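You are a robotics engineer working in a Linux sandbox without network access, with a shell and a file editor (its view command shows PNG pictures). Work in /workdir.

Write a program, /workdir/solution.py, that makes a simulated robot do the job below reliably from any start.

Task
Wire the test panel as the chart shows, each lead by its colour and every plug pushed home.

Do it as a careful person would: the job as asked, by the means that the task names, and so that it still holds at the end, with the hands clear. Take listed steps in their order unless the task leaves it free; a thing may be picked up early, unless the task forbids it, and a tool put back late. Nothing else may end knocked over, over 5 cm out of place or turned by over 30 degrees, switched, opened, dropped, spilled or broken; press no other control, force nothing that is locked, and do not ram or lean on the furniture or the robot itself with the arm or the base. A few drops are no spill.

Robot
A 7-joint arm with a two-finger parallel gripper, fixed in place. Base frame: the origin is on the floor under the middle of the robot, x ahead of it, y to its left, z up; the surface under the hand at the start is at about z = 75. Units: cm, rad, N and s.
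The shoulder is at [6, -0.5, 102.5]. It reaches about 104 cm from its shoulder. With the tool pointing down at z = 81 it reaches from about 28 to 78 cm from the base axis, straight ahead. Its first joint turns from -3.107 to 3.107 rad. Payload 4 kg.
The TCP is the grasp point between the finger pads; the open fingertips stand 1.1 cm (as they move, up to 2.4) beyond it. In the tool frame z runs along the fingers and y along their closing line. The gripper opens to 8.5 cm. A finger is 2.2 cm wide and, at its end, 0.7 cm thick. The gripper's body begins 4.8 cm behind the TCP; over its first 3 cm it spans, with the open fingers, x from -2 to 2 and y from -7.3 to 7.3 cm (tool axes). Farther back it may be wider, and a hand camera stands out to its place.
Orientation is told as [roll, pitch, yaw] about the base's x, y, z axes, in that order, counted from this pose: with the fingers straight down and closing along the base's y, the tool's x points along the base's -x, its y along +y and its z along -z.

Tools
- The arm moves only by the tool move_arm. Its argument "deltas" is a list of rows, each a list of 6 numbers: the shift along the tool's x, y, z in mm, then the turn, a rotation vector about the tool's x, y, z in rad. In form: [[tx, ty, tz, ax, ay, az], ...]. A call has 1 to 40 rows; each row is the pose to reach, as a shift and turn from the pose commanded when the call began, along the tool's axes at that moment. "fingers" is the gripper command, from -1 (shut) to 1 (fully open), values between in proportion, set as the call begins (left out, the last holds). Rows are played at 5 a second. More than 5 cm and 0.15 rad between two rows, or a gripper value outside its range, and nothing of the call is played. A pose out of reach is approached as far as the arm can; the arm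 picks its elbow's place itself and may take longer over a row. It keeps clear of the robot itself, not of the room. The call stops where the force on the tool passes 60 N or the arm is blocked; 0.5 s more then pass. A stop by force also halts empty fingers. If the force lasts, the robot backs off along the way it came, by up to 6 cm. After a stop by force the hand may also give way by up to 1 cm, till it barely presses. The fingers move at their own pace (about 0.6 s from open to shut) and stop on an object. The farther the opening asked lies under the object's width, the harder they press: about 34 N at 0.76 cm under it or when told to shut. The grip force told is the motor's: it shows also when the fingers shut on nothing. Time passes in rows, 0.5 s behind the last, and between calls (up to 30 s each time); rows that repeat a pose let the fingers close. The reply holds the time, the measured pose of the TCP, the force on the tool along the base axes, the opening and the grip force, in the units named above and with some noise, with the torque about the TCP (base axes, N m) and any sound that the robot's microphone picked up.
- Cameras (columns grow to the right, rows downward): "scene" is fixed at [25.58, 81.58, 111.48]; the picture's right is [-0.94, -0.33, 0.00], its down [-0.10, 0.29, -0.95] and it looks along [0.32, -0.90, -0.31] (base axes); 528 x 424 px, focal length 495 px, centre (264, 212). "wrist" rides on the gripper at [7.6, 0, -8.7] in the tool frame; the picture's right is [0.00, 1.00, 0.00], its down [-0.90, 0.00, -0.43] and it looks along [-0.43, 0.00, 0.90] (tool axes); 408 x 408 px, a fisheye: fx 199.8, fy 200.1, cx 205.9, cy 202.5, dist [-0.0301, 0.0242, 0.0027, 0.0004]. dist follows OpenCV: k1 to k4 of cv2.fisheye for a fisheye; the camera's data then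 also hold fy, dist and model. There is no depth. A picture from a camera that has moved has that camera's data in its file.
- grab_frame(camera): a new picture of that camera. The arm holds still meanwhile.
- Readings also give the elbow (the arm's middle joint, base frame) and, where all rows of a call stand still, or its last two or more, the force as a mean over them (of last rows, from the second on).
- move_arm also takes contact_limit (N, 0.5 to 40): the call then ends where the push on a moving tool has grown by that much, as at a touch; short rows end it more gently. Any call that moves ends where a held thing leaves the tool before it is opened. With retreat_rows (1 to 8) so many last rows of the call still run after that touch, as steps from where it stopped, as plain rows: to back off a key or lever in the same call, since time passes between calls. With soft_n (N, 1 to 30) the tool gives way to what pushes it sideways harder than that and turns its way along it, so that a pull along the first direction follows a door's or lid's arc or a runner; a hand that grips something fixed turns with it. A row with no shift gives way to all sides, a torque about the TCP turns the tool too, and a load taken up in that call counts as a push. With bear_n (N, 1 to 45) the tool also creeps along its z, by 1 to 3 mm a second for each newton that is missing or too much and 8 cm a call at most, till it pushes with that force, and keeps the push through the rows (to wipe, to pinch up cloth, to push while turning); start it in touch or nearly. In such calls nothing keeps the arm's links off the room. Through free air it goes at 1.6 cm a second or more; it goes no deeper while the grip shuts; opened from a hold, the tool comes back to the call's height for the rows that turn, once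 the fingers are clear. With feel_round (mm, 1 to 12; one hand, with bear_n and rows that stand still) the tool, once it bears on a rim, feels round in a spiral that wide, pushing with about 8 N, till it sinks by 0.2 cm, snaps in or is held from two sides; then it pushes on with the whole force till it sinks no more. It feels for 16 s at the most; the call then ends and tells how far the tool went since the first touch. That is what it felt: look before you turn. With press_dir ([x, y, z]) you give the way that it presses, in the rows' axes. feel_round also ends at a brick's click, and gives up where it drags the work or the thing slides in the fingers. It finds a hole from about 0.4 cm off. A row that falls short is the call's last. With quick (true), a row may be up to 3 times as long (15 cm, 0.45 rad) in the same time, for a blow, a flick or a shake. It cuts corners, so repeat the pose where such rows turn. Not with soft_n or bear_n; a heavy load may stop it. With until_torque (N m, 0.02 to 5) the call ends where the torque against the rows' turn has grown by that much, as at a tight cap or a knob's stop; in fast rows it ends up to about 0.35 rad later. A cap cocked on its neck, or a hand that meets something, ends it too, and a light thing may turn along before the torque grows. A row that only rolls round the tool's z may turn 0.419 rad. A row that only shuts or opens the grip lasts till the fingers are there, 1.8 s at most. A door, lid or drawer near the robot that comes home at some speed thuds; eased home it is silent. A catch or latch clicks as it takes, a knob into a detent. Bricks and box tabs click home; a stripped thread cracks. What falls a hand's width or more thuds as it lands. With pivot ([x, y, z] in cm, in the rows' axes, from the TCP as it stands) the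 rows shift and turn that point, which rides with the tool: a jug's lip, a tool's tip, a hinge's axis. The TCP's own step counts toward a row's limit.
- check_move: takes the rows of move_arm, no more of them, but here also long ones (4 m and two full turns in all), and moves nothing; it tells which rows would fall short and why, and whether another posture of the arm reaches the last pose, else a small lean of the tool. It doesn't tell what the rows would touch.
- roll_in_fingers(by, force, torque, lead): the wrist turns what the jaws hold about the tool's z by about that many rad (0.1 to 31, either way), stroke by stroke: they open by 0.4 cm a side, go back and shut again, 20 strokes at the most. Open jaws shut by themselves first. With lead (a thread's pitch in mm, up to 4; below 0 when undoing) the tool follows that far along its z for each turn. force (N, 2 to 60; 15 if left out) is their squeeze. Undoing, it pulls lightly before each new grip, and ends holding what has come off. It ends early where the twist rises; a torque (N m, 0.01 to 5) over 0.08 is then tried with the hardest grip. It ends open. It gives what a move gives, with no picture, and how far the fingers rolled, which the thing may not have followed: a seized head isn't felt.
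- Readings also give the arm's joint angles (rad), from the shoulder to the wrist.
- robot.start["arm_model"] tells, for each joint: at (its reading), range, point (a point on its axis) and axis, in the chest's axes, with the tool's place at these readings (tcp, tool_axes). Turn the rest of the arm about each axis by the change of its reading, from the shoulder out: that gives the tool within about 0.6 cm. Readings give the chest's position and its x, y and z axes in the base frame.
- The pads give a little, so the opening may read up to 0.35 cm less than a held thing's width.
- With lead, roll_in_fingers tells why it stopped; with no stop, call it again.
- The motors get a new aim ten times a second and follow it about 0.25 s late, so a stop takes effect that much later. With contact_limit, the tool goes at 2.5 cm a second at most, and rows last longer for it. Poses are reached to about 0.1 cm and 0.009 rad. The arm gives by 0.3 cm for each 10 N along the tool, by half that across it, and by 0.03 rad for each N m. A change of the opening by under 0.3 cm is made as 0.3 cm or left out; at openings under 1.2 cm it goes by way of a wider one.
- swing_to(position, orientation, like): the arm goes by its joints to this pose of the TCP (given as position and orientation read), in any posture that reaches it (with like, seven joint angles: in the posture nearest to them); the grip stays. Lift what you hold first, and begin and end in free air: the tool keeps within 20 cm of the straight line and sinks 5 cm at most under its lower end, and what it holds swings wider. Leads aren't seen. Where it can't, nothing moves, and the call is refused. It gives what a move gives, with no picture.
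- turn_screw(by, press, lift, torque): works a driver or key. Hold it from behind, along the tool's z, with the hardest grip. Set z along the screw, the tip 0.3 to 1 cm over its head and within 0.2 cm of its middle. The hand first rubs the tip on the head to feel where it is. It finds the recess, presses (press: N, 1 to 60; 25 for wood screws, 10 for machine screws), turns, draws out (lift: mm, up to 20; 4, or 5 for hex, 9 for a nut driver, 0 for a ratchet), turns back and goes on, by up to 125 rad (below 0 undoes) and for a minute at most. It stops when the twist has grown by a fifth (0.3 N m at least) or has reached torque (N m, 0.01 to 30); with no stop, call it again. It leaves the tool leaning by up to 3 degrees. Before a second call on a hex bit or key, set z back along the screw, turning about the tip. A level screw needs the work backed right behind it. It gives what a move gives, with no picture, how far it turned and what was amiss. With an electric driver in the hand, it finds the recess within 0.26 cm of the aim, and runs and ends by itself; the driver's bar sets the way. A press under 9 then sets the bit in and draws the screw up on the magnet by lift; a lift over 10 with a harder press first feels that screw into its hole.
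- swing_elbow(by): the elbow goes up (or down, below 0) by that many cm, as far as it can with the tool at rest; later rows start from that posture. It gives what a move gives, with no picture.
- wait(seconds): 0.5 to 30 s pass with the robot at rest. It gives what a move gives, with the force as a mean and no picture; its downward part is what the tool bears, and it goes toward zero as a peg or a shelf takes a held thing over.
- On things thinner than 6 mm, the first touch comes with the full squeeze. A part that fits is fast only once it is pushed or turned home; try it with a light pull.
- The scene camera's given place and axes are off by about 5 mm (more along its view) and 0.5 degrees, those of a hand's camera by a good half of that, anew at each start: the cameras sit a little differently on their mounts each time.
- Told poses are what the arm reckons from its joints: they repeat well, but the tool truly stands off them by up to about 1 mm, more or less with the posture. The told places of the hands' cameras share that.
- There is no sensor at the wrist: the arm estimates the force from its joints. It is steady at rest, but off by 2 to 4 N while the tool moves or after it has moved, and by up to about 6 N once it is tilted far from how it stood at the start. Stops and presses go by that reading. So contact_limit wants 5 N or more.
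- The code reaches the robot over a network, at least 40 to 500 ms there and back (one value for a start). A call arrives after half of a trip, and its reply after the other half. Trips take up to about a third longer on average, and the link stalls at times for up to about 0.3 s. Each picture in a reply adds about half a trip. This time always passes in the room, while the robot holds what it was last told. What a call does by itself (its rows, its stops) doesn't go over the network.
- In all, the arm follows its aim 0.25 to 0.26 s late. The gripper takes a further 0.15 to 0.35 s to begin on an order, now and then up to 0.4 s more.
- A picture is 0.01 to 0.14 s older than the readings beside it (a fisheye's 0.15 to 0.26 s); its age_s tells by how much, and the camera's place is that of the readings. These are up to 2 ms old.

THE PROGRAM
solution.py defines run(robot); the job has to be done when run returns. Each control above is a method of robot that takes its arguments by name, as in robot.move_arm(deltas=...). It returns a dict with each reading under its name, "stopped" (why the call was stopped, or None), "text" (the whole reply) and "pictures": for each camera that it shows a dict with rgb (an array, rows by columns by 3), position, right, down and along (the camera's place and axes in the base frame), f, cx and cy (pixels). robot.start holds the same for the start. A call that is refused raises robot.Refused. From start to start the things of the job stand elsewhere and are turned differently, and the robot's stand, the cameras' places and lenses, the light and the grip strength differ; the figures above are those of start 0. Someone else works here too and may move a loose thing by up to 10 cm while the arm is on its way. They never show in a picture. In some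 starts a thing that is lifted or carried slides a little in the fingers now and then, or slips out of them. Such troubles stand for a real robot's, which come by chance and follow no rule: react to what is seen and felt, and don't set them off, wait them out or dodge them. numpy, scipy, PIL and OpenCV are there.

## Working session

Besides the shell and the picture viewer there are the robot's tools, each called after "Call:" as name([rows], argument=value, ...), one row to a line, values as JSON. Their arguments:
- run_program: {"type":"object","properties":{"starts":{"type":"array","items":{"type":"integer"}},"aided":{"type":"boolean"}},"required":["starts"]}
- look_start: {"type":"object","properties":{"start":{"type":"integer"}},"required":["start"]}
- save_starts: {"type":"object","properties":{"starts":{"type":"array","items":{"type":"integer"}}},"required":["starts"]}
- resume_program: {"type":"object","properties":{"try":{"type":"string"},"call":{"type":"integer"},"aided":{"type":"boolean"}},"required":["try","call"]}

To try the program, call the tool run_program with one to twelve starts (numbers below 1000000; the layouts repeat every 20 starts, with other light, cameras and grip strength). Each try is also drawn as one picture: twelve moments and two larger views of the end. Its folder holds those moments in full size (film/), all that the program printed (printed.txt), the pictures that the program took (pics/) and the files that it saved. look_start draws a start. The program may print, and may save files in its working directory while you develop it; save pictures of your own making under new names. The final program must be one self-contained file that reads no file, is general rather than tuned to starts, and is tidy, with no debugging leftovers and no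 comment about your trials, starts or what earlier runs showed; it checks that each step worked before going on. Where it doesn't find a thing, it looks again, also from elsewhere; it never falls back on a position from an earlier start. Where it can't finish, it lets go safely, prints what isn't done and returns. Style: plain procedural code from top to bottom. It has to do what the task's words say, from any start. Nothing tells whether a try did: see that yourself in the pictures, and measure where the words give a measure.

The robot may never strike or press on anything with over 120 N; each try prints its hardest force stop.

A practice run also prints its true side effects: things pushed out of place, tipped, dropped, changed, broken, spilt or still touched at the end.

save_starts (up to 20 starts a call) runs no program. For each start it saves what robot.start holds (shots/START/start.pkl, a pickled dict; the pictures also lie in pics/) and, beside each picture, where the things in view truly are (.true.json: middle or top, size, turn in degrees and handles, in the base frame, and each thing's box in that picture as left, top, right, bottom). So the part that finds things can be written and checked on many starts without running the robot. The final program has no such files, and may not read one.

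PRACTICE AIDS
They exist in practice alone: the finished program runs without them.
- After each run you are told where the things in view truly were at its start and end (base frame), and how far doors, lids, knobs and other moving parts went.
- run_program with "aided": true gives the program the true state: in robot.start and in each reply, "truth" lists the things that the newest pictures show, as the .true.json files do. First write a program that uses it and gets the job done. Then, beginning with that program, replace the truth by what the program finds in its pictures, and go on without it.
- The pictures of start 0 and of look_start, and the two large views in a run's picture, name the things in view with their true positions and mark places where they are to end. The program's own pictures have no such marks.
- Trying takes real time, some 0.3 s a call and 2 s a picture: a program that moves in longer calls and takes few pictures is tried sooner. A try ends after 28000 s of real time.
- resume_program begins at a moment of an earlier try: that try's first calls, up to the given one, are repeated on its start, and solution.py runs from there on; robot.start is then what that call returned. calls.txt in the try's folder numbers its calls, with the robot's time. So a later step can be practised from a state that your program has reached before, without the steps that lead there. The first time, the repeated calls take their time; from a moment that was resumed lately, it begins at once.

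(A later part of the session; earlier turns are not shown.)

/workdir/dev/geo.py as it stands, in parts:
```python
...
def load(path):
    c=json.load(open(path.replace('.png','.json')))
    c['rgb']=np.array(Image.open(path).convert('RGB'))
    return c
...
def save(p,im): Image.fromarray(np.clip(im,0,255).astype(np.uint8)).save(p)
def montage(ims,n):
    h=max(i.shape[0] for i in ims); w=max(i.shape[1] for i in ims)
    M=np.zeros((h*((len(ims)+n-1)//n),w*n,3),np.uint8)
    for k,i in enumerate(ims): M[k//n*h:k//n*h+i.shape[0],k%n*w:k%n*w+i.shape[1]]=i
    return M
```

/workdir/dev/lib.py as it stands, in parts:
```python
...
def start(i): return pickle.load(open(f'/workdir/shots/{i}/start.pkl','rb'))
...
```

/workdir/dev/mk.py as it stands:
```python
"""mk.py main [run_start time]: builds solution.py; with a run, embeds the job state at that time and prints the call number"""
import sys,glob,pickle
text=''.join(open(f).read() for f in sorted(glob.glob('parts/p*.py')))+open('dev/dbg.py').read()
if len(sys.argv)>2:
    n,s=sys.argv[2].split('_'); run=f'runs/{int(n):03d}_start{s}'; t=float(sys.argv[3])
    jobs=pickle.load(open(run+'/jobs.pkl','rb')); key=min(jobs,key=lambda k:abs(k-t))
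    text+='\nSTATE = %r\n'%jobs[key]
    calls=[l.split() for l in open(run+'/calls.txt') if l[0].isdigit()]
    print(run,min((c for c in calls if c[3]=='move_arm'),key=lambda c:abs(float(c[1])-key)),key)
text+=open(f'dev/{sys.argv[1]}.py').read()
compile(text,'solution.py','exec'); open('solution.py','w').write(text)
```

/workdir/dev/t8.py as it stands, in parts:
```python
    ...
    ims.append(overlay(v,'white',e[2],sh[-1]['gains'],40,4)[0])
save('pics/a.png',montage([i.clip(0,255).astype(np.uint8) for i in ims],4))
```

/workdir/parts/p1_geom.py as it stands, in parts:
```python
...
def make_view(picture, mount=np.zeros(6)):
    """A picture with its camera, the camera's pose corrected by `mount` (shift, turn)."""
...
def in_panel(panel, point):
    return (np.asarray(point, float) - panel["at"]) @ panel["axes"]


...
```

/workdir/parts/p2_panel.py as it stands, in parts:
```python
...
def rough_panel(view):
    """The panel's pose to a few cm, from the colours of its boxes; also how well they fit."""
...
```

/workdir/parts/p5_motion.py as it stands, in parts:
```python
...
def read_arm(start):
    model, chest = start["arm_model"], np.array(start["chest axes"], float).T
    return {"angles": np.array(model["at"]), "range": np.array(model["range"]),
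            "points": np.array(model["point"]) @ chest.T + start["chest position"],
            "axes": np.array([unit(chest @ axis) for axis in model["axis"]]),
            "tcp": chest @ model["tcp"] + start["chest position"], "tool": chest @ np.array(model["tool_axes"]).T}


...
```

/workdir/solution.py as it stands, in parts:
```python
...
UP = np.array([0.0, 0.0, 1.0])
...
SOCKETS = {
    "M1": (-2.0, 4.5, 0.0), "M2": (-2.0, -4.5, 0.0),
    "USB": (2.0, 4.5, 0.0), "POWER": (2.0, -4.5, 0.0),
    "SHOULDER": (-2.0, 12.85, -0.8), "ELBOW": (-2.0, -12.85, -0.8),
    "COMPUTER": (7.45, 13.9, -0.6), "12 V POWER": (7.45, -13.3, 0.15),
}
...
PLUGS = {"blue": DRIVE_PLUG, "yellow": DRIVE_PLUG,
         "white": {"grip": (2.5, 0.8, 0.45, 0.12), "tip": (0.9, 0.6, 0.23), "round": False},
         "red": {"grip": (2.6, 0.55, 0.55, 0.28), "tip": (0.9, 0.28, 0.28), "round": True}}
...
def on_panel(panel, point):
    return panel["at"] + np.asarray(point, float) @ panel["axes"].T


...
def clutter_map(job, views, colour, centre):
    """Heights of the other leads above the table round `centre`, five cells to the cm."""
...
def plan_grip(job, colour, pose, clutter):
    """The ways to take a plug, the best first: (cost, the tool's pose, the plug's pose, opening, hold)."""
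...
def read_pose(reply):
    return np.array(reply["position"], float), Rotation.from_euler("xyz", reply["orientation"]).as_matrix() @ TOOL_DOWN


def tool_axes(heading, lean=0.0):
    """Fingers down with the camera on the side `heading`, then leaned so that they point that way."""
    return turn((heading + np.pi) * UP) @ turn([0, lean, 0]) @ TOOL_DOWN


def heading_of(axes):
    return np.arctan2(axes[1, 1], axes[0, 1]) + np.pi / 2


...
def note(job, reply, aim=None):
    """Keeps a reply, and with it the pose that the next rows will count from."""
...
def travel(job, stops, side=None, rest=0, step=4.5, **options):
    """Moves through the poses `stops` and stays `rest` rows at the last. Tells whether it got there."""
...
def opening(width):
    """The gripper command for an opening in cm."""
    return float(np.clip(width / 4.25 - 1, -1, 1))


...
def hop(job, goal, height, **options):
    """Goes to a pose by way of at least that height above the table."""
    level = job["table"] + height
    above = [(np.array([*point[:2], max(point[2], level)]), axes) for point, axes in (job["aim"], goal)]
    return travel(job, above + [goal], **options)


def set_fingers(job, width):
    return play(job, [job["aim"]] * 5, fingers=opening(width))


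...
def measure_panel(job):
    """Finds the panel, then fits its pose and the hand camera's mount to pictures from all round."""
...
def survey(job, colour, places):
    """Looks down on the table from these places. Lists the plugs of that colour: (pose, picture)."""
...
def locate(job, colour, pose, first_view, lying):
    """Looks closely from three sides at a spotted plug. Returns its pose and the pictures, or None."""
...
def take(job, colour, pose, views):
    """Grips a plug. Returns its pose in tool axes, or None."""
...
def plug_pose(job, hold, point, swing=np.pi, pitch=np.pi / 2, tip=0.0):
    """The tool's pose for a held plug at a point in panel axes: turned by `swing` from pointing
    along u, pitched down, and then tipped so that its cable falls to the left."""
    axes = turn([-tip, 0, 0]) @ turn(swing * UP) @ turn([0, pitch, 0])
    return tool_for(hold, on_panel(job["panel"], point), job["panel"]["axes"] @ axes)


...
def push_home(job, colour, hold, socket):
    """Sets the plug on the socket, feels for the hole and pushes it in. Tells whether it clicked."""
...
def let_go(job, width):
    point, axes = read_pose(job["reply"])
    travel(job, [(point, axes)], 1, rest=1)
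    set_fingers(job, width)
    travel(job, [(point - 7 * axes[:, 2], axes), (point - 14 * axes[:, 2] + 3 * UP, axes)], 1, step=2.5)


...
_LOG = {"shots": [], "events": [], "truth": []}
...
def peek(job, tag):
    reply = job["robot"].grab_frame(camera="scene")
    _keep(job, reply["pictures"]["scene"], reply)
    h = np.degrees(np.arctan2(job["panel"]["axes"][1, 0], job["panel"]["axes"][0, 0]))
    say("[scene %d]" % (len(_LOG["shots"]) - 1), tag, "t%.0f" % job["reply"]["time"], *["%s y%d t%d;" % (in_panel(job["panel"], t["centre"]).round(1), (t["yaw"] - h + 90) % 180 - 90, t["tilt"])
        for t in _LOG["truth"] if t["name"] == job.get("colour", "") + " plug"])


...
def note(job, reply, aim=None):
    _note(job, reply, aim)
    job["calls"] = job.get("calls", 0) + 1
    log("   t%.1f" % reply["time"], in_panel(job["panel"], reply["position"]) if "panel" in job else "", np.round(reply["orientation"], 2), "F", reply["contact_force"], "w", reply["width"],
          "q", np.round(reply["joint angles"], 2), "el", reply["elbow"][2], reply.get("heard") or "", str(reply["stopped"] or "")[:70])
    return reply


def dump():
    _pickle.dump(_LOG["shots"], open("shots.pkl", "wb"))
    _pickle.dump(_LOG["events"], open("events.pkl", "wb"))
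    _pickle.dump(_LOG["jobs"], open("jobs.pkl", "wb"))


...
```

```bash
cd /workdir; for s in 0 13; do echo "#### $s"; grep '>>' runs/016_start$s/log.txt | grep -v '\[shot' | cut -c4-190; done; for s in 10 6; do echo "#### $s"; grep '>>' runs/016_start$s/log.txt | grep -v '\[shot' | cut -c4-190 | tail -9; done
```

```text
#### 0
panel [66.54  6.76 79.46] 0.92858267 36 0.11 [1.   1.05 1.12]
===== white
  spotted white 0.63 [-20.32 -25.96  -3.97]
  spotted white 0.61 [-12.93   5.46  -3.97]
  option 0.4
  option 0.4
  outline 0.92
  faces [-19.9 -24.6  -4.1] rpy [   1.    4. -102.] err(d,w,n) [-0.05 -0.1  -0.08] yaw 0.8 tilt -3.6 [(2.75, 1), (4.42, 37), (3.84, -72), (4.49, -36)]
  plan 0.4 width 2.9 hold [0.29 0.   3.43] slant 50.0 up 1.0
  confirm 0.98 [ 0.19 -0.02 -0.  ]
  gripped 1.6 [ 0.28 -0.    3.4 ] short [ 0.02 -0.05 -0.01]
  held [-19.9 -24.6   1. ] rpy [   0.    0. -102.] err(d,w,n) [-0.06 -0.03  0.  ] yaw 0.7 tilt -0.1 1.6
[scene 12] hang t59 [-15.7  12.6   0.3] y61 t6; [-20.1  16.5  21.9] y87 t40;
[scene 13] laid t62 [-13.5  11.8  -3.7] y64 t90; [-22.5   5.3   5.9] y87 t43;
  held [2.  4.5 4.7] rpy  err(d,w,n) [-0.08  0.05  0.03] yaw 0.8 tilt -0.6 1.6
  push USB 0.0 [ 0.08 -0.02  0.06] [-2.5, -1.4, 0.8] ['snap'] 7.3 it sank and bears again, or is h
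  held [2.1 4.5 1.4] rpy  err(d,w,n) [-0.07  0.05 -0.02] yaw 0.9 tilt -0.6 1.6
[scene 16] first in t82 [-10.7  12.2  -3.8] y66 t83; [2.1 4.5 1.4] y88 t1;
  spotted white 0.67 [-12.33  12.87  -3.97]
  outline 0.9
  faces [-10.8  12.2  -3.9] rpy [ -8.   9. 156.] err(d,w,n) [ 0.09  0.04 -0.1 ] yaw -0.1 tilt -2.2 [(2.95, -7), (4.61, 36), (4.17, 82), (3.87, -44)]
  plan 1.29 width 2.9 hold [0.59 0.   3.37] slant 42.0 up 0.98
  confirm 0.98 [-0. -0. -0.]
  gripped 1.6 [ 0.64 -0.    3.36] short [-0.03 -0.03 -0.05]
  held [-11.2  12.1   1.1] rpy [ -8.   9. 155.] err(d,w,n) [ 0.08 -0.03 -0.05] yaw -0.3 tilt -2.1 1.6
  held [ 7.6 13.9  4.1] rpy  err(d,w,n) [ 0.05  0.   -0.13] yaw 0.9 tilt -2.7 1.6
  push COMPUTER 0.0 [ 0.3   0.02 -0.06] [-2.8, -1.8, 0.2] ['snap'] 10.9 it sank and bears again, or is h
  held [ 7.8 13.9  0.7] rpy  err(d,w,n) [ 0.15  0.02 -0.08] yaw 0.7 tilt -2.4 1.6
[scene 24] second in t138 [ 7.7 13.9  0.8] y89 t2; [2.1 4.5 1.4] y88 t1;
===== red
  spotted red 0.55 [-20.16  -1.76  -3.87]
  spotted red 0.54 [-25.09  29.01  -3.87]
  option 0.4
  option 0.4
  outline 0.99
  faces [-20.6  -0.8  -4. ] rpy [  2.  -0. -76.] err(d,w,n) [-0.1  -0.06 -0.04] yaw -0.3 tilt -0.2 [(3.46, 1), (3.52, -88)]
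  plan 0.4 width 2.4 hold [0.36 0.   3.36] slant 50.0 up 1.0
  confirm 0.99 [-0.04 -0.01 -0.  ]
  gripped 1.08 [0.33 0.   3.4 ] short [0.   0.02 0.05]
  held [-20.6  -0.7   1.1] rpy [ -0.   0. -76.] err(d,w,n) [-0.1   0.02  0.08] yaw 0.7 tilt -0.1 1.08
[scene 31] hang t177 [-16.    4.3   0.1] y63 t9; [-20.    7.6  21.9] y88 t41;
[scene 32] laid t180 [-14.5   2.5  -4. ] y58 t90; [-22.5  -3.7   5.8] y88 t44;
  held [ 2.1 -4.5  4.8] rpy  err(d,w,n) [-0.18  0.    0.05] yaw -0.1 tilt -0.5 1.12
  push POWER 0.0 [0.07 0.02 0.12] [-2.8, -1.1, 1.4] ['snap'] 4.1 it sank and bears again, or is h
  held [ 2.1 -4.5  1.5] rpy  err(d,w,n) [-0.18  0.   -0.03] yaw -0.2 tilt -0.1 1.12
[scene 35] first in t198 [-13.3   3.7  -3.6] y53 t75; [ 2.1 -4.5  1.3] y89 t1;
  spotted red 0.57 [-14.63   4.4   -3.87]
  outline 0.99
  faces [-13.3   3.6  -3.7] rpy [ -3.  15. 145.] err(d,w,n) [-0.01  0.01 -0.11] yaw 1.6 tilt 0.2 [(1.77, -2), (1.84, 0)]
  plan 0.43 width 2.4 hold [0.36 0.   3.36] slant 50.0 up 0.97
  confirm 0.99 [-0.01 -0.02 -0.  ]
  gripped 1.12 [ 0.4  -0.    3.32] short [ 0.   -0.   -0.07]
  held [-13.8   3.8   1.3] rpy [ -3.  15. 145.] err(d,w,n) [-0.05  0.02 -0.14] yaw -0.4 tilt -0.5 1.12
  held [  7.6 -13.3   4.8] rpy  err(d,w,n) [ 0.01  0.04 -0.12] yaw -0.7 tilt -0.9 1.12
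  push 12 V POWER 0.0 [ 0.2  -0.1  -0.17] [-3.3, -2.7, -0.3] ['snap'] 3.8 it sank and bears again, or is h
  held [  7.7 -13.4   1.4] rpy  err(d,w,n) [-0.05  0.03 -0.13] yaw -0.6 tilt -0.5 1.12
[scene 43] second in t246 [  7.5 -13.4   1.3] y-89 t1; [ 2.1 -4.5  1.3] y89 t1;
===== blue
  spotted blue 0.57 [-15.    -8.7   -3.82]
  spotted blue 0.54 [-17.   -39.8   -3.82]
  option 0.4
  option 0.4
  outline 0.96
  faces [-14.9  -9.6  -3.8] rpy [-4.  1. 85.] err(d,w,n) [-0.08  0.11  0.06] yaw -0.8 tilt -1.4 [(1.91, -3), (1.94, -3), (3.23, 86), (3.66, -78)]
  plan 0.4 width 2.8 hold [0.4  0.   3.33] slant 50.0 up 1.0
  confirm 0.99 [-0.04 -0.06 -0.  ]
  gripped 1.48 [ 0.38 -0.    3.3 ] short [ 0.03 -0.01 -0.01]
  held [-14.9  -9.7   1.1] rpy [ 0. -0. 85.] err(d,w,n) [-0.12 -0.01 -0.01] yaw 0.0 tilt -0.0 1.48
[scene 49] hang t280 [-20.2  16.5  21.8] y88 t40; [-18.7   6.    2.5] y65 t29;
[scene 50] laid t283 [-22.5   5.2   5.8] y89 t44; [-12.6  14.4  -3.8] y-8 t90;
  held [-1.8  4.4  4.9] rpy  err(d,w,n) [-0.08 -0.01  0.01] yaw 0.9 tilt -0.4 1.52
  push M1 0.0 [0.06 0.06 0.04] [-3.0, -2.3, 1.4] ['snap'] 3.8 it sank and bears again, or is h
  held [-1.9  4.6  1.3] rpy  err(d,w,n) [-0.16 -0.01  0.01] yaw 0.4 tilt 0.2 1.48
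[scene 53] first in t300 [-1.9  4.5  1.1] y89 t0; [-12.2  15.3  -3.8] y-40 t90;
  spotted blue 0.41 [-13.17  15.92  -3.82]
  outline 0.95
  faces [-12.2  15.2  -3.8] rpy [ 89.  -0. 140.] err(d,w,n) [-0.03 -0.04 -0.05] yaw -62.0 tilt -0.4 [(3.55, -13), (5.08, 6), (2.43, 89), (3.68, -14)]
#### 13
panel [66.64 16.76 79.48] 0.9007509 35 0.09 [1.   1.   1.04]
===== white
  spotted white 0.63 [-9.5  -4.   -3.97]
  spotted white 0.59 [-11.5  -35.5   -3.97]
  option 20
  option 0.4
  outline 0.91
  faces [-11.4 -34.3  -4.1] rpy [  2.   4. -93.] err(d,w,n) [-0.09  0.04 -0.07] yaw 0.8 tilt -3.7 [(3.27, 1), (4.21, 40), (4.83, -82), (4.37, -36)]
  plan 0.4 width 2.9 hold [0.29 0.   3.43] slant 50.0 up 1.0
  confirm 0.99 [ 0.14 -0.05 -0.  ]
  gripped 1.6 [ 0.34 -0.    3.42] short [-0.04 -0.02 -0.05]
  held [-11.5 -34.3   1. ] rpy [ -0.  -0. -93.] err(d,w,n) [-0.03  0.    0.11] yaw 0.8 tilt -0.0 1.6
[scene 12] hang t68 [-14.9  14.5   0.2] y72 t2; [-20.1  16.5  21.9] y87 t40;
[scene 13] laid t71 [-13.   12.9  -3.7] y-63 t90; [-22.4   5.2   5.9] y87 t43;
  held [2.1 4.5 4.7] rpy  err(d,w,n) [-0.09  0.03  0.07] yaw 1.2 tilt -0.6 1.6
  push USB 0.0 [0.06 0.02 0.1 ] [-0.8, 0.5, 1.5] ['snap'] 4.5 it sank and bears again, or is h
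  held [2.1 4.5 1.4] rpy  err(d,w,n) [-0.03  0.03 -0.01] yaw 0.7 tilt -3.0 1.6
[scene 16] first in t92 [-11.8  13.9  -3.7] y55 t81; [2.1 4.5 1.4] y89 t3;
  spotted white 0.67 [-13.08  14.62  -3.97]
  outline 0.86
  faces [-11.8  14.   -3.8] rpy [ -8.  12. 145.] err(d,w,n) [ 0.01 -0.06 -0.11] yaw 0.2 tilt -2.8 [(3.04, -7), (6.29, 37), (4.65, -66), (4.36, -44)]
  plan 0.97 width 2.9 hold [0.44 0.   3.41] slant 46.0 up 0.97
  confirm 0.98 [ 0. -0. -0.]
  gripped 1.6 [0.48 0.   3.34] short [ 0.01  0.02 -0.08]
  held [-12.3  14.    1.2] rpy [ -8.  12. 145.] err(d,w,n) [-0.03 -0.05 -0.02] yaw 0.1 tilt -3.8 1.6
  held [ 7.6 13.9  4.1] rpy  err(d,w,n) [-0.07  0.05 -0.12] yaw 0.0 tilt -3.9 1.6
  push COMPUTER 0.0 [0.11 0.02 0.48] [1.0, -4.6, 5.2] [] 17.9 
  again [0.15 0.05 0.  ] [-9.2, -6.6, 28.9] ['snap']
  held [ 7.6 13.9  0.8] rpy  err(d,w,n) [-0.04 -0.01 -0.05] yaw -0.3 tilt -2.3 1.6
[scene 24] second in t164 [ 7.6 13.9  0.8] y89 t2; [2.1 4.5 1.4] y89 t2;
===== red
  spotted red 0.53 [-7.66 34.51 -3.87]
  spotted red 0.51 [-12.59   3.99  -3.87]
  option 0.4
  option 0.96
  outline 0.96
  faces [-7.8 33.7 -3.8] rpy [-5.  2. 79.] err(d,w,n) [-0.07  0.11  0.23] yaw -1.7 tilt -2.0 [(4.1, -5), (4.09, -5)]
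  plan 0.4 width 2.4 hold [0.36 0.   3.36] slant 50.0 up 1.0
  confirm 0.99 [-0.04 -0.13 -0.  ]
  gripped 1.12 [0.36 0.   3.24] short [ 0.08  0.23 -0.09]
  held [-8.2 33.7  0.9] rpy [ 1. -0. 80.] err(d,w,n) [-0.09 -0.06  0.06] yaw -0.4 tilt -0.2 1.12
[scene 30] hang t203 [-20.    7.4  21.7] y89 t41; [-14.7   4.8  -0.1] y88 t9;
[scene 31] laid t207 [-22.5  -3.8   5.6] y-89 t45; [-12.8   4.1  -3.9] y-22 t90;
  held [ 2.  -4.3  4.2] rpy  err(d,w,n) [-0.12  0.02  0.09] yaw 0.4 tilt -0.9 1.08
  push POWER 0.0 [-0.08  0.04  0.06] [1.8, -0.4, 0.2] ['snap'] 3.7 it sank and bears again, or is h
  held [ 1.9 -4.5  1.5] rpy  err(d,w,n) [-0.15  0.    0.03] yaw 0.4 tilt -0.7 1.08
[scene 34] first in t226 [ 2.  -4.5  1.3] y89 t1; [-12.3   5.6  -3.6] y44 t72;
  spotted red 0.52 [-13.17   6.67  -3.87]
  outline 0.99
  faces [-12.3   5.6  -3.6] rpy [ -2.  17. 136.] err(d,w,n) [-0.04 -0.04 -0.03] yaw 1.3 tilt 0.8 [(2.43, -2), (5.2, 54)]
  plan 0.45 width 2.4 hold [0.36 0.   3.36] slant 50.0 up 0.95
  confirm 0.99 [-0.05 -0.02 -0.  ]
  gripped 1.12 [ 0.46 -0.    3.33] short [-0.03 -0.07 -0.07]
  held [-12.7   6.1   1.3] rpy [ -2.  17. 136.] err(d,w,n) [-0.15  0.04 -0.06] yaw 0.2 tilt -1.1 1.12
  held [  7.6 -13.3   4.9] rpy  err(d,w,n) [-0.13 -0.07 -0.1 ] yaw 1.1 tilt -0.8 1.12
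  push 12 V POWER 0.0 [ 0.15 -0.1  -0.06] [-1.7, 0.3, 1.0] ['snap'] 3.7 it sank and bears again, or is h
  held [  7.6 -13.4   1.5] rpy  err(d,w,n) [-0.17  0.03 -0.06] yaw 0.2 tilt -1.3 1.12
[scene 42] second in t277 [ 2.  -4.5  1.3] y89 t1; [  7.6 -13.4   1.3] y89 t2;
===== blue
  spotted blue 0.58 [-21.75  -5.2   -3.82]
  spotted blue 0.55 [-20.75 -36.55  -3.82]
  option 0.4
  option 0.4
  outline 0.98
  faces [-21.8  -6.1  -4. ] rpy [-0.  0. 92.] err(d,w,n) [-0.06  0.02 -0.07] yaw 0.1 tilt -0.3 [(2.38, 0), (3.67, 9), (4.32, -83), (4.98, -66)]
  plan 2.0 width 2.8 hold [0.16 0.   3.53] slant 50.0 up 1.0
  confirm 0.99 [-0.01 -0.03 -0.  ]
  gripped 1.51 [ 0.26 -0.    3.34] short [ 0.07 -0.07 -0.22]
  held [-21.7  -6.1   1.2] rpy [-0. -0. 92.] err(d,w,n) [-0.1  -0.02  0.08] yaw -0.0 tilt -0.2 1.51
[scene 49] hang t320 [-20.3  16.5  21.7] y88 t42; [-15.7  12.5  -0.1] y74 t8;
[scene 50] laid t324 [-22.5   5.2   5.6] y88 t45; [-13.9  17.9  -3.8] y6 t90;
  held [-1.9  4.5  4.9] rpy  err(d,w,n) [-0.08  0.04  0.09] yaw -0.0 tilt -2.1 1.51
  push M1 0.0 [-0.05  0.03  0.04] [1.2, -1.2, 0.3] ['snap'] 5.0 it sank and bears again, or is h
  held [-2.1  4.5  1.3] rpy  err(d,w,n) [-0.07  0.02  0.03] yaw 0.2 tilt 0.2 1.48
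[scene 53] first in t345 [-2.   4.5  1.2] y89 t1; [-13.   18.3  -3.4] y7 t78;
  spotted blue 0.45 [-14.13  18.9   -3.82]
  outline 0.94
  faces [-12.9  18.3  -3.5] rpy [ 80.  12. 145.] err(d,w,n) [-0.12 -0.12  0.  ] yaw -2.9 tilt -0.0 [(3.63, -19), (6.23, 53), (2.38, 80), (3.68, -19)]
#### 10
[scene 50] hang t279 [-15.1  14.1   0.1] y76 t5; [-20.2  16.5  21.8] y87 t40;
[scene 51] laid t283 [-12.9  12.9  -3.7] y-53 t90; [-22.6   5.2   5.7] y87 t43;
  held [-1.9  4.5  4.9] rpy  err(d,w,n) [-0.15  0.02  0.07] yaw 1.0 tilt -0.5 1.5
  push M1 0.0 [0.18 0.03 0.12] [1.0, 1.8, -3.1] ['snap'] 4.0 it sank and bears again, or is h
  held [-1.8  4.5  1.4] rpy  err(d,w,n) [-0.07 -0.04 -0.06] yaw 1.3 tilt -0.7 1.5
[scene 54] first in t299 [-12.6  13.6  -3.6] y-70 t90; [-1.9  4.5  1.3] y88 t1;
  spotted blue 0.45 [-13.76  13.84  -3.82]
  outline 0.97
  faces [-12.6  13.5  -3.8] rpy [ 90.   0. 155.] err(d,w,n) [-0.02 -0.17 -0.12] yaw 86.4 tilt -0.5 [(4.86, -11), (8.25, 29), (2.35, 89), (5.72, -20)]
#### 6
  held [-12.3 -38.5   1. ] rpy [  0.  -0. -95.] err(d,w,n) [-0.22 -0.02 -0.05] yaw 0.8 tilt -0.0 1.6
[scene 12] hang t69 [-14.5  14.8  -0. ] y76 t2; [-20.   16.4  22.1] y88 t44;
[scene 13] laid t73 [-12.7  13.1  -3.5] y-30 t90; [-22.4   5.1   5.9] y88 t46;
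  held [2.1 4.5 4.7] rpy  err(d,w,n) [-0.08 -0.05  0.08] yaw 1.0 tilt -4.7 1.6
  push USB 0.0 [ 0.02 -0.08  0.17] [-0.1, 1.2, 3.9] ['snap'] 8.7 it sank and bears again, or is h
  held [2.  4.4 1.5] rpy  err(d,w,n) [-0.06 -0.05  0.14] yaw -0.2 tilt 0.7 1.6
[scene 16] first in t97 [-11.3  12.8  -3.4] y63 t89; [2.2 4.4 1.5] y89 t0;
  spotted white 0.46 [-12.58  13.38  -3.97]
  outline 0.74
```

View /workdir/runs/016_start13/film.png

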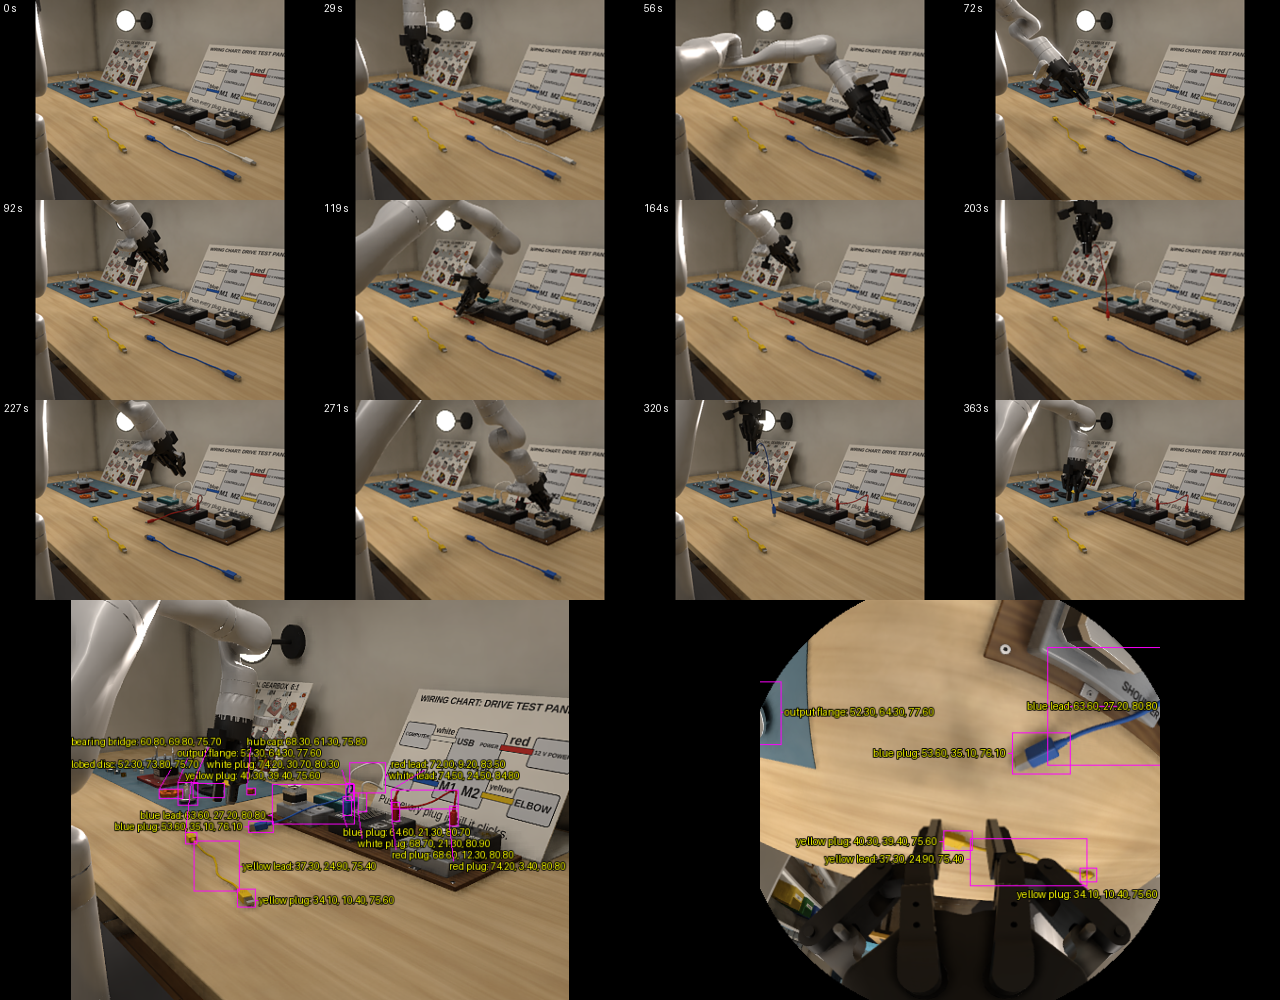

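```bash
cd /workdir; cat dev/base.py | head -70; cat dev/t9.py; cat dev/lib.py; python3 - <<'E'
import json
t=json.load(open('shots/0/pics/000_scene.true.json')) if __import__('os').path.exists('shots/0/pics/000_scene.true.json') else None
print(t if t is None else str(t)[:900])
E
ls shots | head -50 | tr '\n' ' '; ls shots/0 shots/0/*
```

```text
import numpy as np, cv2, time, pickle
from scipy.spatial.transform import Rotation as Rot
R0=np.diag([-1.,1.,-1.])
def pose(r):
    return np.array(r['position'],float), Rot.from_euler('xyz',r['orientation']).as_matrix()@R0
def rz(a): return Rot.from_rotvec([0,0,a]).as_matrix()
def ry(a): return Rot.from_rotvec([0,a,0]).as_matrix()
def rx(a): return Rot.from_rotvec([a,0,0]).as_matrix()
S={}
def goto(robot,p,R,step=4.0,astep=0.14,hold=0,**kw):
    p0,Ra=pose(S['r'])
    d=Ra.T@(np.array(p,float)-p0); w=Rot.from_matrix(Ra.T@R).as_rotvec()
    n=int(max(1,np.ceil(np.linalg.norm(d)/step),np.ceil(np.linalg.norm(w)/astep)))
    rows=[[*(d*10*k/n),*(w*k/n)] for k in range(1,n+1)]
    rows+=[rows[-1]]*hold
    rows=[[float(v) for v in r] for r in rows]
    r=robot.move_arm(deltas=rows,**kw); S['r']=r
    print('goto',np.round(p,2),'->',r['position'],r['orientation'],r['contact_force'],r['width'],r['stopped'],list(r.get('pictures',{}) or {}),r['joint angles'])
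    return r
class Arm:
    def __init__(s,start):
        m=start['arm_model']; C=np.array(start['chest axes']).T; c=np.array(start['chest position'])
        s.q0=np.array(m['at']); s.lim=np.array(m['range'])
        s.pt=np.array(m['point'])@C.T+c; s.ax=np.array(m['axis'])@C.T; s.ax/=np.linalg.norm(s.ax,axis=1,keepdims=True)
        s.p=C@np.array(m['tcp'])+c; s.R=C@np.array(m['tool_axes']).T
    def fk(s,q):
        R=np.eye(3); t=np.zeros(3); pts=[]; axs=[]
        for i in range(7):
            pts.append(R@s.pt[i]+t); axs.append(R@s.ax[i])
            Q=cv2.Rodrigues(s.ax[i]*(q[i]-s.q0[i]))[0]
            t=t+R@(s.pt[i]-Q@s.pt[i]); R=R@Q
        return R@s.p+t,R@s.R,np.array(pts),np.array(axs)
    def ik(s,p,R,q,it=60):
        q=np.array(q,float)
        for _ in range(it):
            p1,R1,pts,axs=s.fk(q)
            e=np.r_[(p-p1)/30,Rot.from_matrix(R@R1.T).as_rotvec()]
            if np.abs(e).max()<1e-4: break
            J=np.vstack([np.cross(axs,p1-pts).T/30,axs.T])
            dq=J.T@np.linalg.solve(J@J.T+1e-4*np.eye(6),e)
            q+=dq*min(1,0.4/np.abs(dq).max())
        return q,np.abs(e).max()
def euler(R): return [float(v) for v in Rot.from_matrix(R@R0.T).as_euler('xyz')]
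def swing(robot,p,R,like=None):
    kw={} if like is None else dict(like=[float(v) for v in like])
    r=robot.swing_to(position=[float(v) for v in p],orientation=euler(R),**kw); S['r']=r
    print('swing',np.round(p,2),'->',r['position'],r['orientation'],r['stopped'],r['joint angles'],r['time'])
    return r
def shot(robot,cam='wrist'):
    r=robot.grab_frame(camera=cam); c=dict(r['pictures'][cam]); c['pose']=pose(S['r']); c['cam']=cam; c['truth']=r.get('truth')
    S.setdefault('shots',[]).append(c); return c
def dump(): pickle.dump(S.get('shots'),open('shots.pkl','wb'))
def tool_for(d,n,a):
    z=-np.cos(a)*n+np.sin(a)*d; x=np.sin(a)*n+np.cos(a)*d
    return np.c_[x,np.cross(z,x),z]
def wait(robot,s=0.5):
    r=robot.wait(seconds=s); S['r']=r; print('wait',r['position'],r['orientation'],r['contact_force'],r['width'],r['grip_force']); return r
def tr(c,name): 
    for t in c['truth']:
        if t['name']==name: print('   ',t)
UP=np.array([0,0,1.])
from lib import *
import base
np.set_printoptions(precision=2,suppress=True,linewidth=200)
arm=base.Arm(start(0))
def best(p,R):
    out=[]
    for q3 in (-1.2,-0.8,-0.4,0,0.4,0.8,1.2):
        q,e=arm.ik(p,R,[0.3+0.4*q3,1.0,q3,1.0,0,1.4,2.3],40)
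        if e<1e-3: out.append((round(float((abs(arm.lim).max(1)-abs(q)).min()),2),q))
    return max(out,key=lambda o:o[0]) if out else (None,None)
for pan in ((66.5,6.7),(66.5,26.7),(71.6,16.7),(71.6,21.7)):
  for uv,hd in (((-13,13),150),((-16,9),170),((-12,19),125),((-14,4),150),((-19,8),165)):
    row=[]
    for pitch,sl in ((5,50),(5,42),(15,50),(15,42),(30,50)):
        A=turn(np.radians(hd)*UP)@turn([0,np.radians(pitch),0])
        p,R=tool_for(hold_for(np.radians(sl),0.4),np.array([pan[0]+uv[0],pan[1]+uv[1],75.7])+1.2*A[:,0],A)
        row.append(best(p,R)[0])
    print(pan,uv,hd,row)
import glob,pickle,json,sys,time
from geo import save,montage
for f in sorted(glob.glob('/workdir/parts/p*.py')): exec(compile(open(f).read(),f,'exec'))
def start(i): return pickle.load(open(f'/workdir/shots/{i}/start.pkl','rb'))
def rundir(n): return glob.glob(f'/workdir/runs/{n:03d}_*')[0]
{'time_s': 0.0, 'things': [{'name': 'blue lead', 'centre': [50.6, -17.6, 75.4], 'corners': [[49.7, -30.1, 75.6], [49.7, -30.1, 75.6], [51.6, -5.0, 75.6], [51.6, -5.0, 75.6]], 'top_z': 75.7, 'box': [289, 208, 327, 243]}, {'name': 'blue plug', 'centre': [51.8, -2.8, 75.6], 'size': [1.5, 1.2, 4.9], 'yaw': -4.0, 'tilt': 90, 'foot_top_z': [75.0, 76.2], 'box': [276, 242, 290, 254]}, {'name': 'blue plug', 'centre': [49.6, -32.4, 75.6], 'size': [1.5, 1.2, 4.9], 'yaw': -4.0, 'tilt': 90, 'foot_top_z': [75.0, 76.2], 'box': [324, 201, 334, 210]}, {'name': 'yellow lead', 'centre': [45.6, 18.5, 75.5], 'corners': [[41.7, 6.5, 75.6], [41.7, 6.5, 75.6], [48.4, 30.7, 75.6], [48.4, 30.7, 75.6]], 'top_z': 75.7, 'box': [232, 274, 325, 343]}, {'name': 'yellow plug', 'centre': [48.7, 32.9, 75.6], 'size': [1.5, 1.2, 4.9], 'yaw': -8.0, 'tilt': 90, 'foot_top_z': [75.0, 76.2], 'box': [207, 341, 234, 367]}, {'name'
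0 1 10 11 12 13 14 15 16 17 18 19 2 3 4 5 6 7 8 9 shots/0/start.pkl

shots/0:
pics
start.pkl

shots/0/pics:
000_scene.json
000_scene.png
000_scene.true.json
000_wrist.json
000_wrist.png
000_wrist.true.json
```

```bash
cd /workdir; cat > dev/t10.py <<'E'
from lib import *
np.set_printoptions(precision=1,suppress=True,linewidth=200)
for i in range(20):
    st=start(i); pan,_=rough_panel(make_view(st['pictures']['scene'])); arm=read_arm(st)
    th=json.load(open(f'/workdir/shots/{i}/pics/000_scene.true.json'))['things']
    s=' '.join('%s(%d,%d)'%(t['name'][0],*in_panel(pan,t['centre'])[:2]) for t in sorted(th,key=lambda t:t['name']) if t['name'].endswith('plug'))
    print(i,in_panel(pan,arm['points'][1]),s)
E
cd dev; python3 t10.py
```

```text
0 [-59.4  -6.4  23.1] b(-13,-11) b(-17,-40) r(-21,27) r(-19,-2) w(-11,2) w(-19,-25) y(-15,24) y(-24,-3)
1 [-63.1 -14.5  23. ] b(-20,5) b(-31,-21) r(-15,27) r(-18,-2) w(-6,9) w(-7,-19) y(-21,35) y(-11,7)
2 [-57.6 -15.4  23.1] b(-17,-6) b(-17,-36) r(-4,26) r(-9,-2) w(-5,-8) w(-7,-38) y(-15,25) y(-27,-1)
3 [-61.1 -17.5  23.1] b(-28,-3) b(-17,-31) r(-7,33) r(-12,4) w(-13,-9) w(-13,-39) y(-26,33) y(-17,5)
4 [-55.3 -11.5  23.1] b(-15,3) b(-24,-24) r(-4,28) r(-3,-1) w(-6,-4) w(-7,-33) y(-13,20) y(-19,-8)
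5 [-60.1 -23.5  23. ] b(-15,-5) b(-4,-31) r(-10,30) r(-22,3) w(-7,-4) w(-12,-33) y(-7,32) y(-7,2)
6 [-61.8 -19.2  23.1] b(-29,2) b(-19,-24) r(-18,25) r(-20,-4) w(-9,-10) w(-13,-39) y(-13,28) y(-14,-1)
7 [-58.3 -13.4  23.1] b(-20,0) b(-27,-29) r(-6,34) r(-5,5) w(-8,-4) w(-5,-34) y(-12,20) y(-12,-9)
8 [-62.  -20.5  23.1] b(-17,-4) b(-26,-32) r(-18,18) r(-22,-10) w(-7,-7) w(-11,-37) y(-16,27) y(-11,-2)
9 [-57.6 -16.4  23. ] b(-20,2) b(-27,-26) r(-11,38) r(-8,9) w(-14,6) w(-21,-21) y(-19,28) y(-14,0)
10 [-53.5 -21.2  23. ] b(-11,-9) b(-15,-39) r(-17,23) r(-16,-5) w(-3,-10) w(-6,-39) y(-11,26) y(-12,-2)
11 [-58.8 -15.5  23.1] b(-19,8) b(-11,-20) r(-10,28) r(-19,0) w(-6,5) w(-18,-20) y(-18,30) y(-23,1)
12 [-58.6 -19.4  23.1] b(-15,-10) b(-21,-39) r(-11,28) r(-12,0) w(-12,-9) w(-12,-39) y(-23,28) y(-16,0)
13 [-59.5 -16.2  23. ] b(-21,-5) b(-20,-34) r(-7,34) r(-11,5) w(-8,-4) w(-10,-33) y(-25,23) y(-31,-5)
14 [-58.3 -29.4  23.1] b(-19,-5) b(-16,-35) r(-8,31) r(-18,3) w(-8,-7) w(-4,-36) y(-4,28) y(-13,0)
15 [-62.9 -14.2  23.1] b(-11,-13) b(-7,-42) r(-21,24) r(-18,-4) w(-8,-1) w(-7,-31) y(-18,32) y(-16,3)
16 [-59.4 -24.4  23.1] b(-14,-17) b(-3,-45) r(-19,29) r(-19,0) w(-7,-12) w(-17,-39) y(-21,36) y(-12,8)
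17 [-59.5 -17.7  23. ] b(-19,-9) b(-24,-38) r(-19,27) r(-10,0) w(-11,-9) w(-10,-38) y(-14,28) y(-22,0)
18 [-59.1 -21.5  23.1] b(-24,0) b(-17,-29) r(-5,26) r(-9,-3) w(-14,-7) w(-12,-36) y(-18,16) y(-22,-12)
19 [-60.5 -12.   23.1] b(-19,3) b(-16,-25) r(-8,37) r(-11,8) w(-11,-4) w(-6,-33) y(-17,38) y(-15,8)
```

```bash
cd /workdir; python3 - <<'E'
import sys,pickle; sys.path.insert(0,'dev')
from geo import *
ims=[]
for run,idx in (('016_start13',(49,50,51,53,54,55)),('016_start0',(49,50,51,53,54,55))):
    sh=pickle.load(open(f'runs/{run}/shots.pkl','rb'))
    for i in idx:
        im=sh[i]['rgb']
        if im.shape[1]>408:
            x0,y0=(150,110) if '13' in run else (90,120)
            im=cv2.resize((255*(im[y0:y0+240,x0:x0+240]/255)**0.7).astype(np.uint8),(300,300),interpolation=cv2.INTER_CUBIC)
        else: im=im[0:300,54:354]
        im=im.copy(); cv2.putText(im,str(i),(2,14),0,.5,(255,255,0)); ims.append(im)
save('pics/a.png',montage(ims,6))
E
```

```text
(no output)
```

View /workdir/pics/a.png

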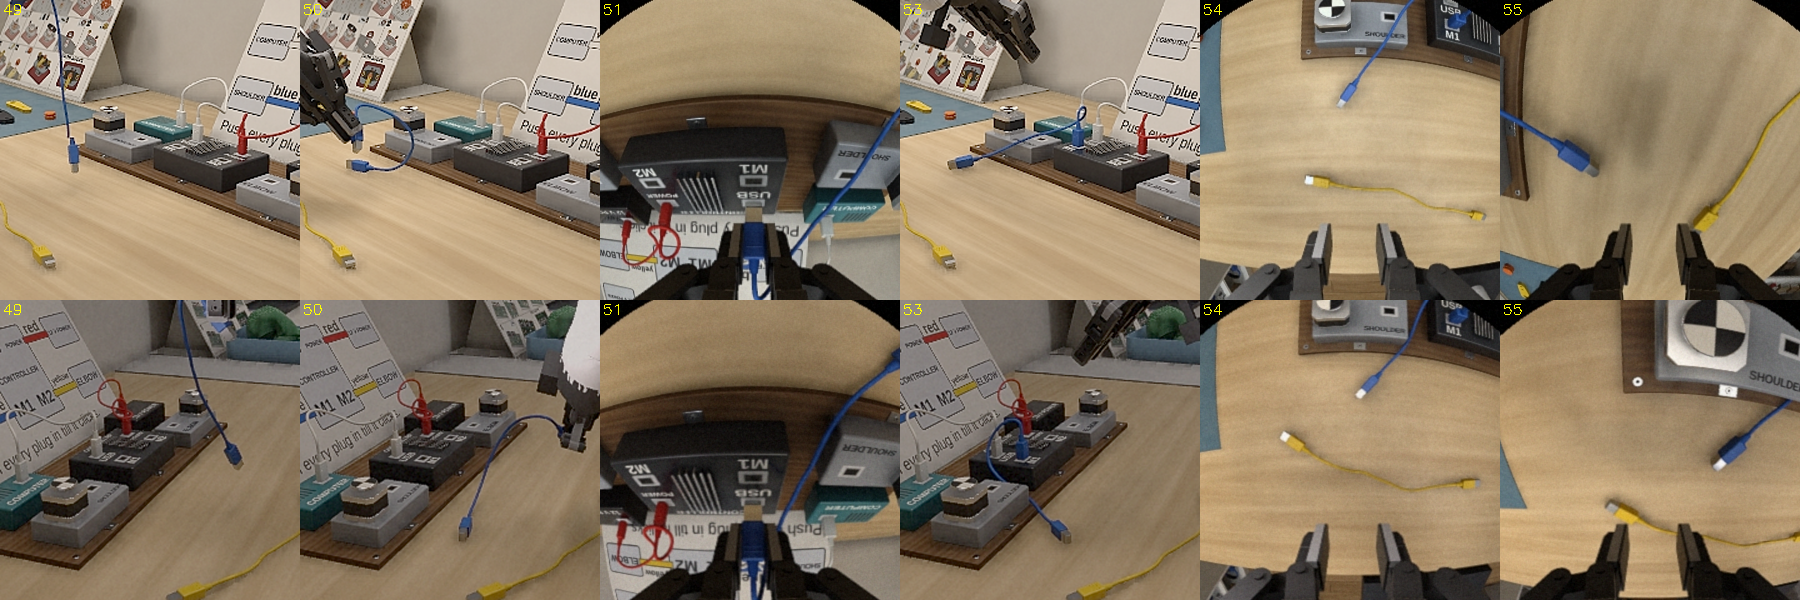

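```bash
cd /workdir; cat > dev/main7.py <<'E'


def run(robot):
    job = {"robot": robot, "arm": read_arm(robot.start), "mount": np.zeros(6), "heard": [], "seated": []}
    note(job, robot.start)
    try:
        measure_panel(job)
        colour, socket = PICK[int(abs(robot.start["position"][1]) * 100) % len(PICK)]
        job["colour"] = colour; print(colour)
        u, v, w = SOCKETS[socket]; width = 2 * PLUGS[colour]["grip"][1] + 1.3
        plugs = survey(job, colour, [(-26, 18), (-26, -18)])
        options = []
        for pose, view in plugs[:3]:
            plans = plan_grip(job, colour, pose, clutter_map(job, [view], colour, pose[0]))
            options.append((plans[0][0] if plans else 20, pose, view))
        _, pose, view = min(options, key=lambda option: option[0])
        hold = take(job, colour, *locate(job, colour, pose, view, True))
        point, axes = job["aim"]
        travel(job, [(point + 8 * UP, tool_axes(heading_of(axes))), plug_pose(job, hold, [-20, v + 12, 21], np.pi / 2, 0.87)], 1, step=3)
        for name, ways in WAYS.items():
            poses = [plug_pose(job, hold, [a + u * (k > 0 and a > -10), v + b, c], *np.radians(turns)) for k, (a, b, c, *turns) in enumerate(ways)]
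            travel(job, poses[:1], 1, rest=8, step=3)
            peek(job, name + " hang")
            travel(job, poses[1:-1], 1, step=1.5)
            peek(job, name + " laid")
            travel(job, poses[-1:], 1, step=1.5)
            if not push_home(job, colour, hold, socket):
                print("no snap"); return
            seat = read_pose(job["reply"])
            let_go(job, width); job["seated"] = [socket]
            peek(job, name + " in")
            t = max((t for t in _LOG["truth"] if t["name"] == colour + " plug"), key=lambda t: np.linalg.norm(on_panel(job["panel"], SOCKETS[socket]) - t["centre"]))
            c = in_panel(job["panel"], t["centre"])
            plugs = survey(job, colour, [(-24, c[1])])
            found = plugs and locate(job, colour, *plugs[0], False)
            print(name, c.round(1), "tilt", t["tilt"], found and np.degrees(Rotation.from_matrix(job["panel"]["axes"].T @ found[0][1]).as_euler("xyz")).round(0))
            back = (seat[0] - 14 * seat[1][:, 2] + 3 * UP, seat[1])
            hop(job, back, 18, side=1, fingers=opening(width))
            travel(job, [(seat[0] - 7 * seat[1][:, 2], seat[1]), seat], 1, rest=2, step=1.5)
            set_fingers(job, 0); job["seated"] = []
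            travel(job, [(seat[0] + 2.5 * UP, seat[1])], 1, step=0.5)
            travel(job, [plug_pose(job, hold, [-8, v + 3, 12], np.pi, 1.2), plug_pose(job, hold, [-20, v + 8, 22], np.pi, 0.87)], 1, step=3)
    finally:
        dump()
E
cat > /tmp/ways.py <<'E'
PICK = [("blue", "M1"), ("white", "USB")]
WAYS = {
 "A": [(-21, 12, 22, 150, 35), (-16, 9, 17, 150, 45), (-5, 3, 10, 150, 70), (0, 0, 6, 165, 85)],
 "B": [(-21, 7, 22, 180, 35), (-15, 6, 15, 180, 50), (-6, 1, 9, 180, 75), (0, 0, 6, 180, 85)],
 "F": [(-28, 9, 22, 170, 20), (-24, 8, 16, 170, 25), (-17, 4, 8, 170, 40), (-6, 1, 5, 175, 75), (0, 0, 5, 180, 85)],
 "G": [(-28, 14, 22, 150, 20), (-24, 12, 16, 150, 25), (-17, 6, 8, 150, 40), (-6, 2, 5, 150, 75), (0, 0, 5, 170, 85)],
}
E
python3 dev/mk.py main7; cat /tmp/ways.py >> solution.py; python3 - <<'E'
import pickle
for i in range(20):
    s=pickle.load(open(f'/workdir/shots/{i}/start.pkl','rb')); print(i,int(abs(s['position'][1])*100)%2,end='; ')
E
```

```text
0 0; 1 1; 2 0; 3 1; 4 1; 5 1; 6 1; 7 0; 8 1; 9 1; 10 0; 11 0; 12 1; 13 0; 14 0; 15 0; 16 1; 17 1; 18 0; 19 1; 
```

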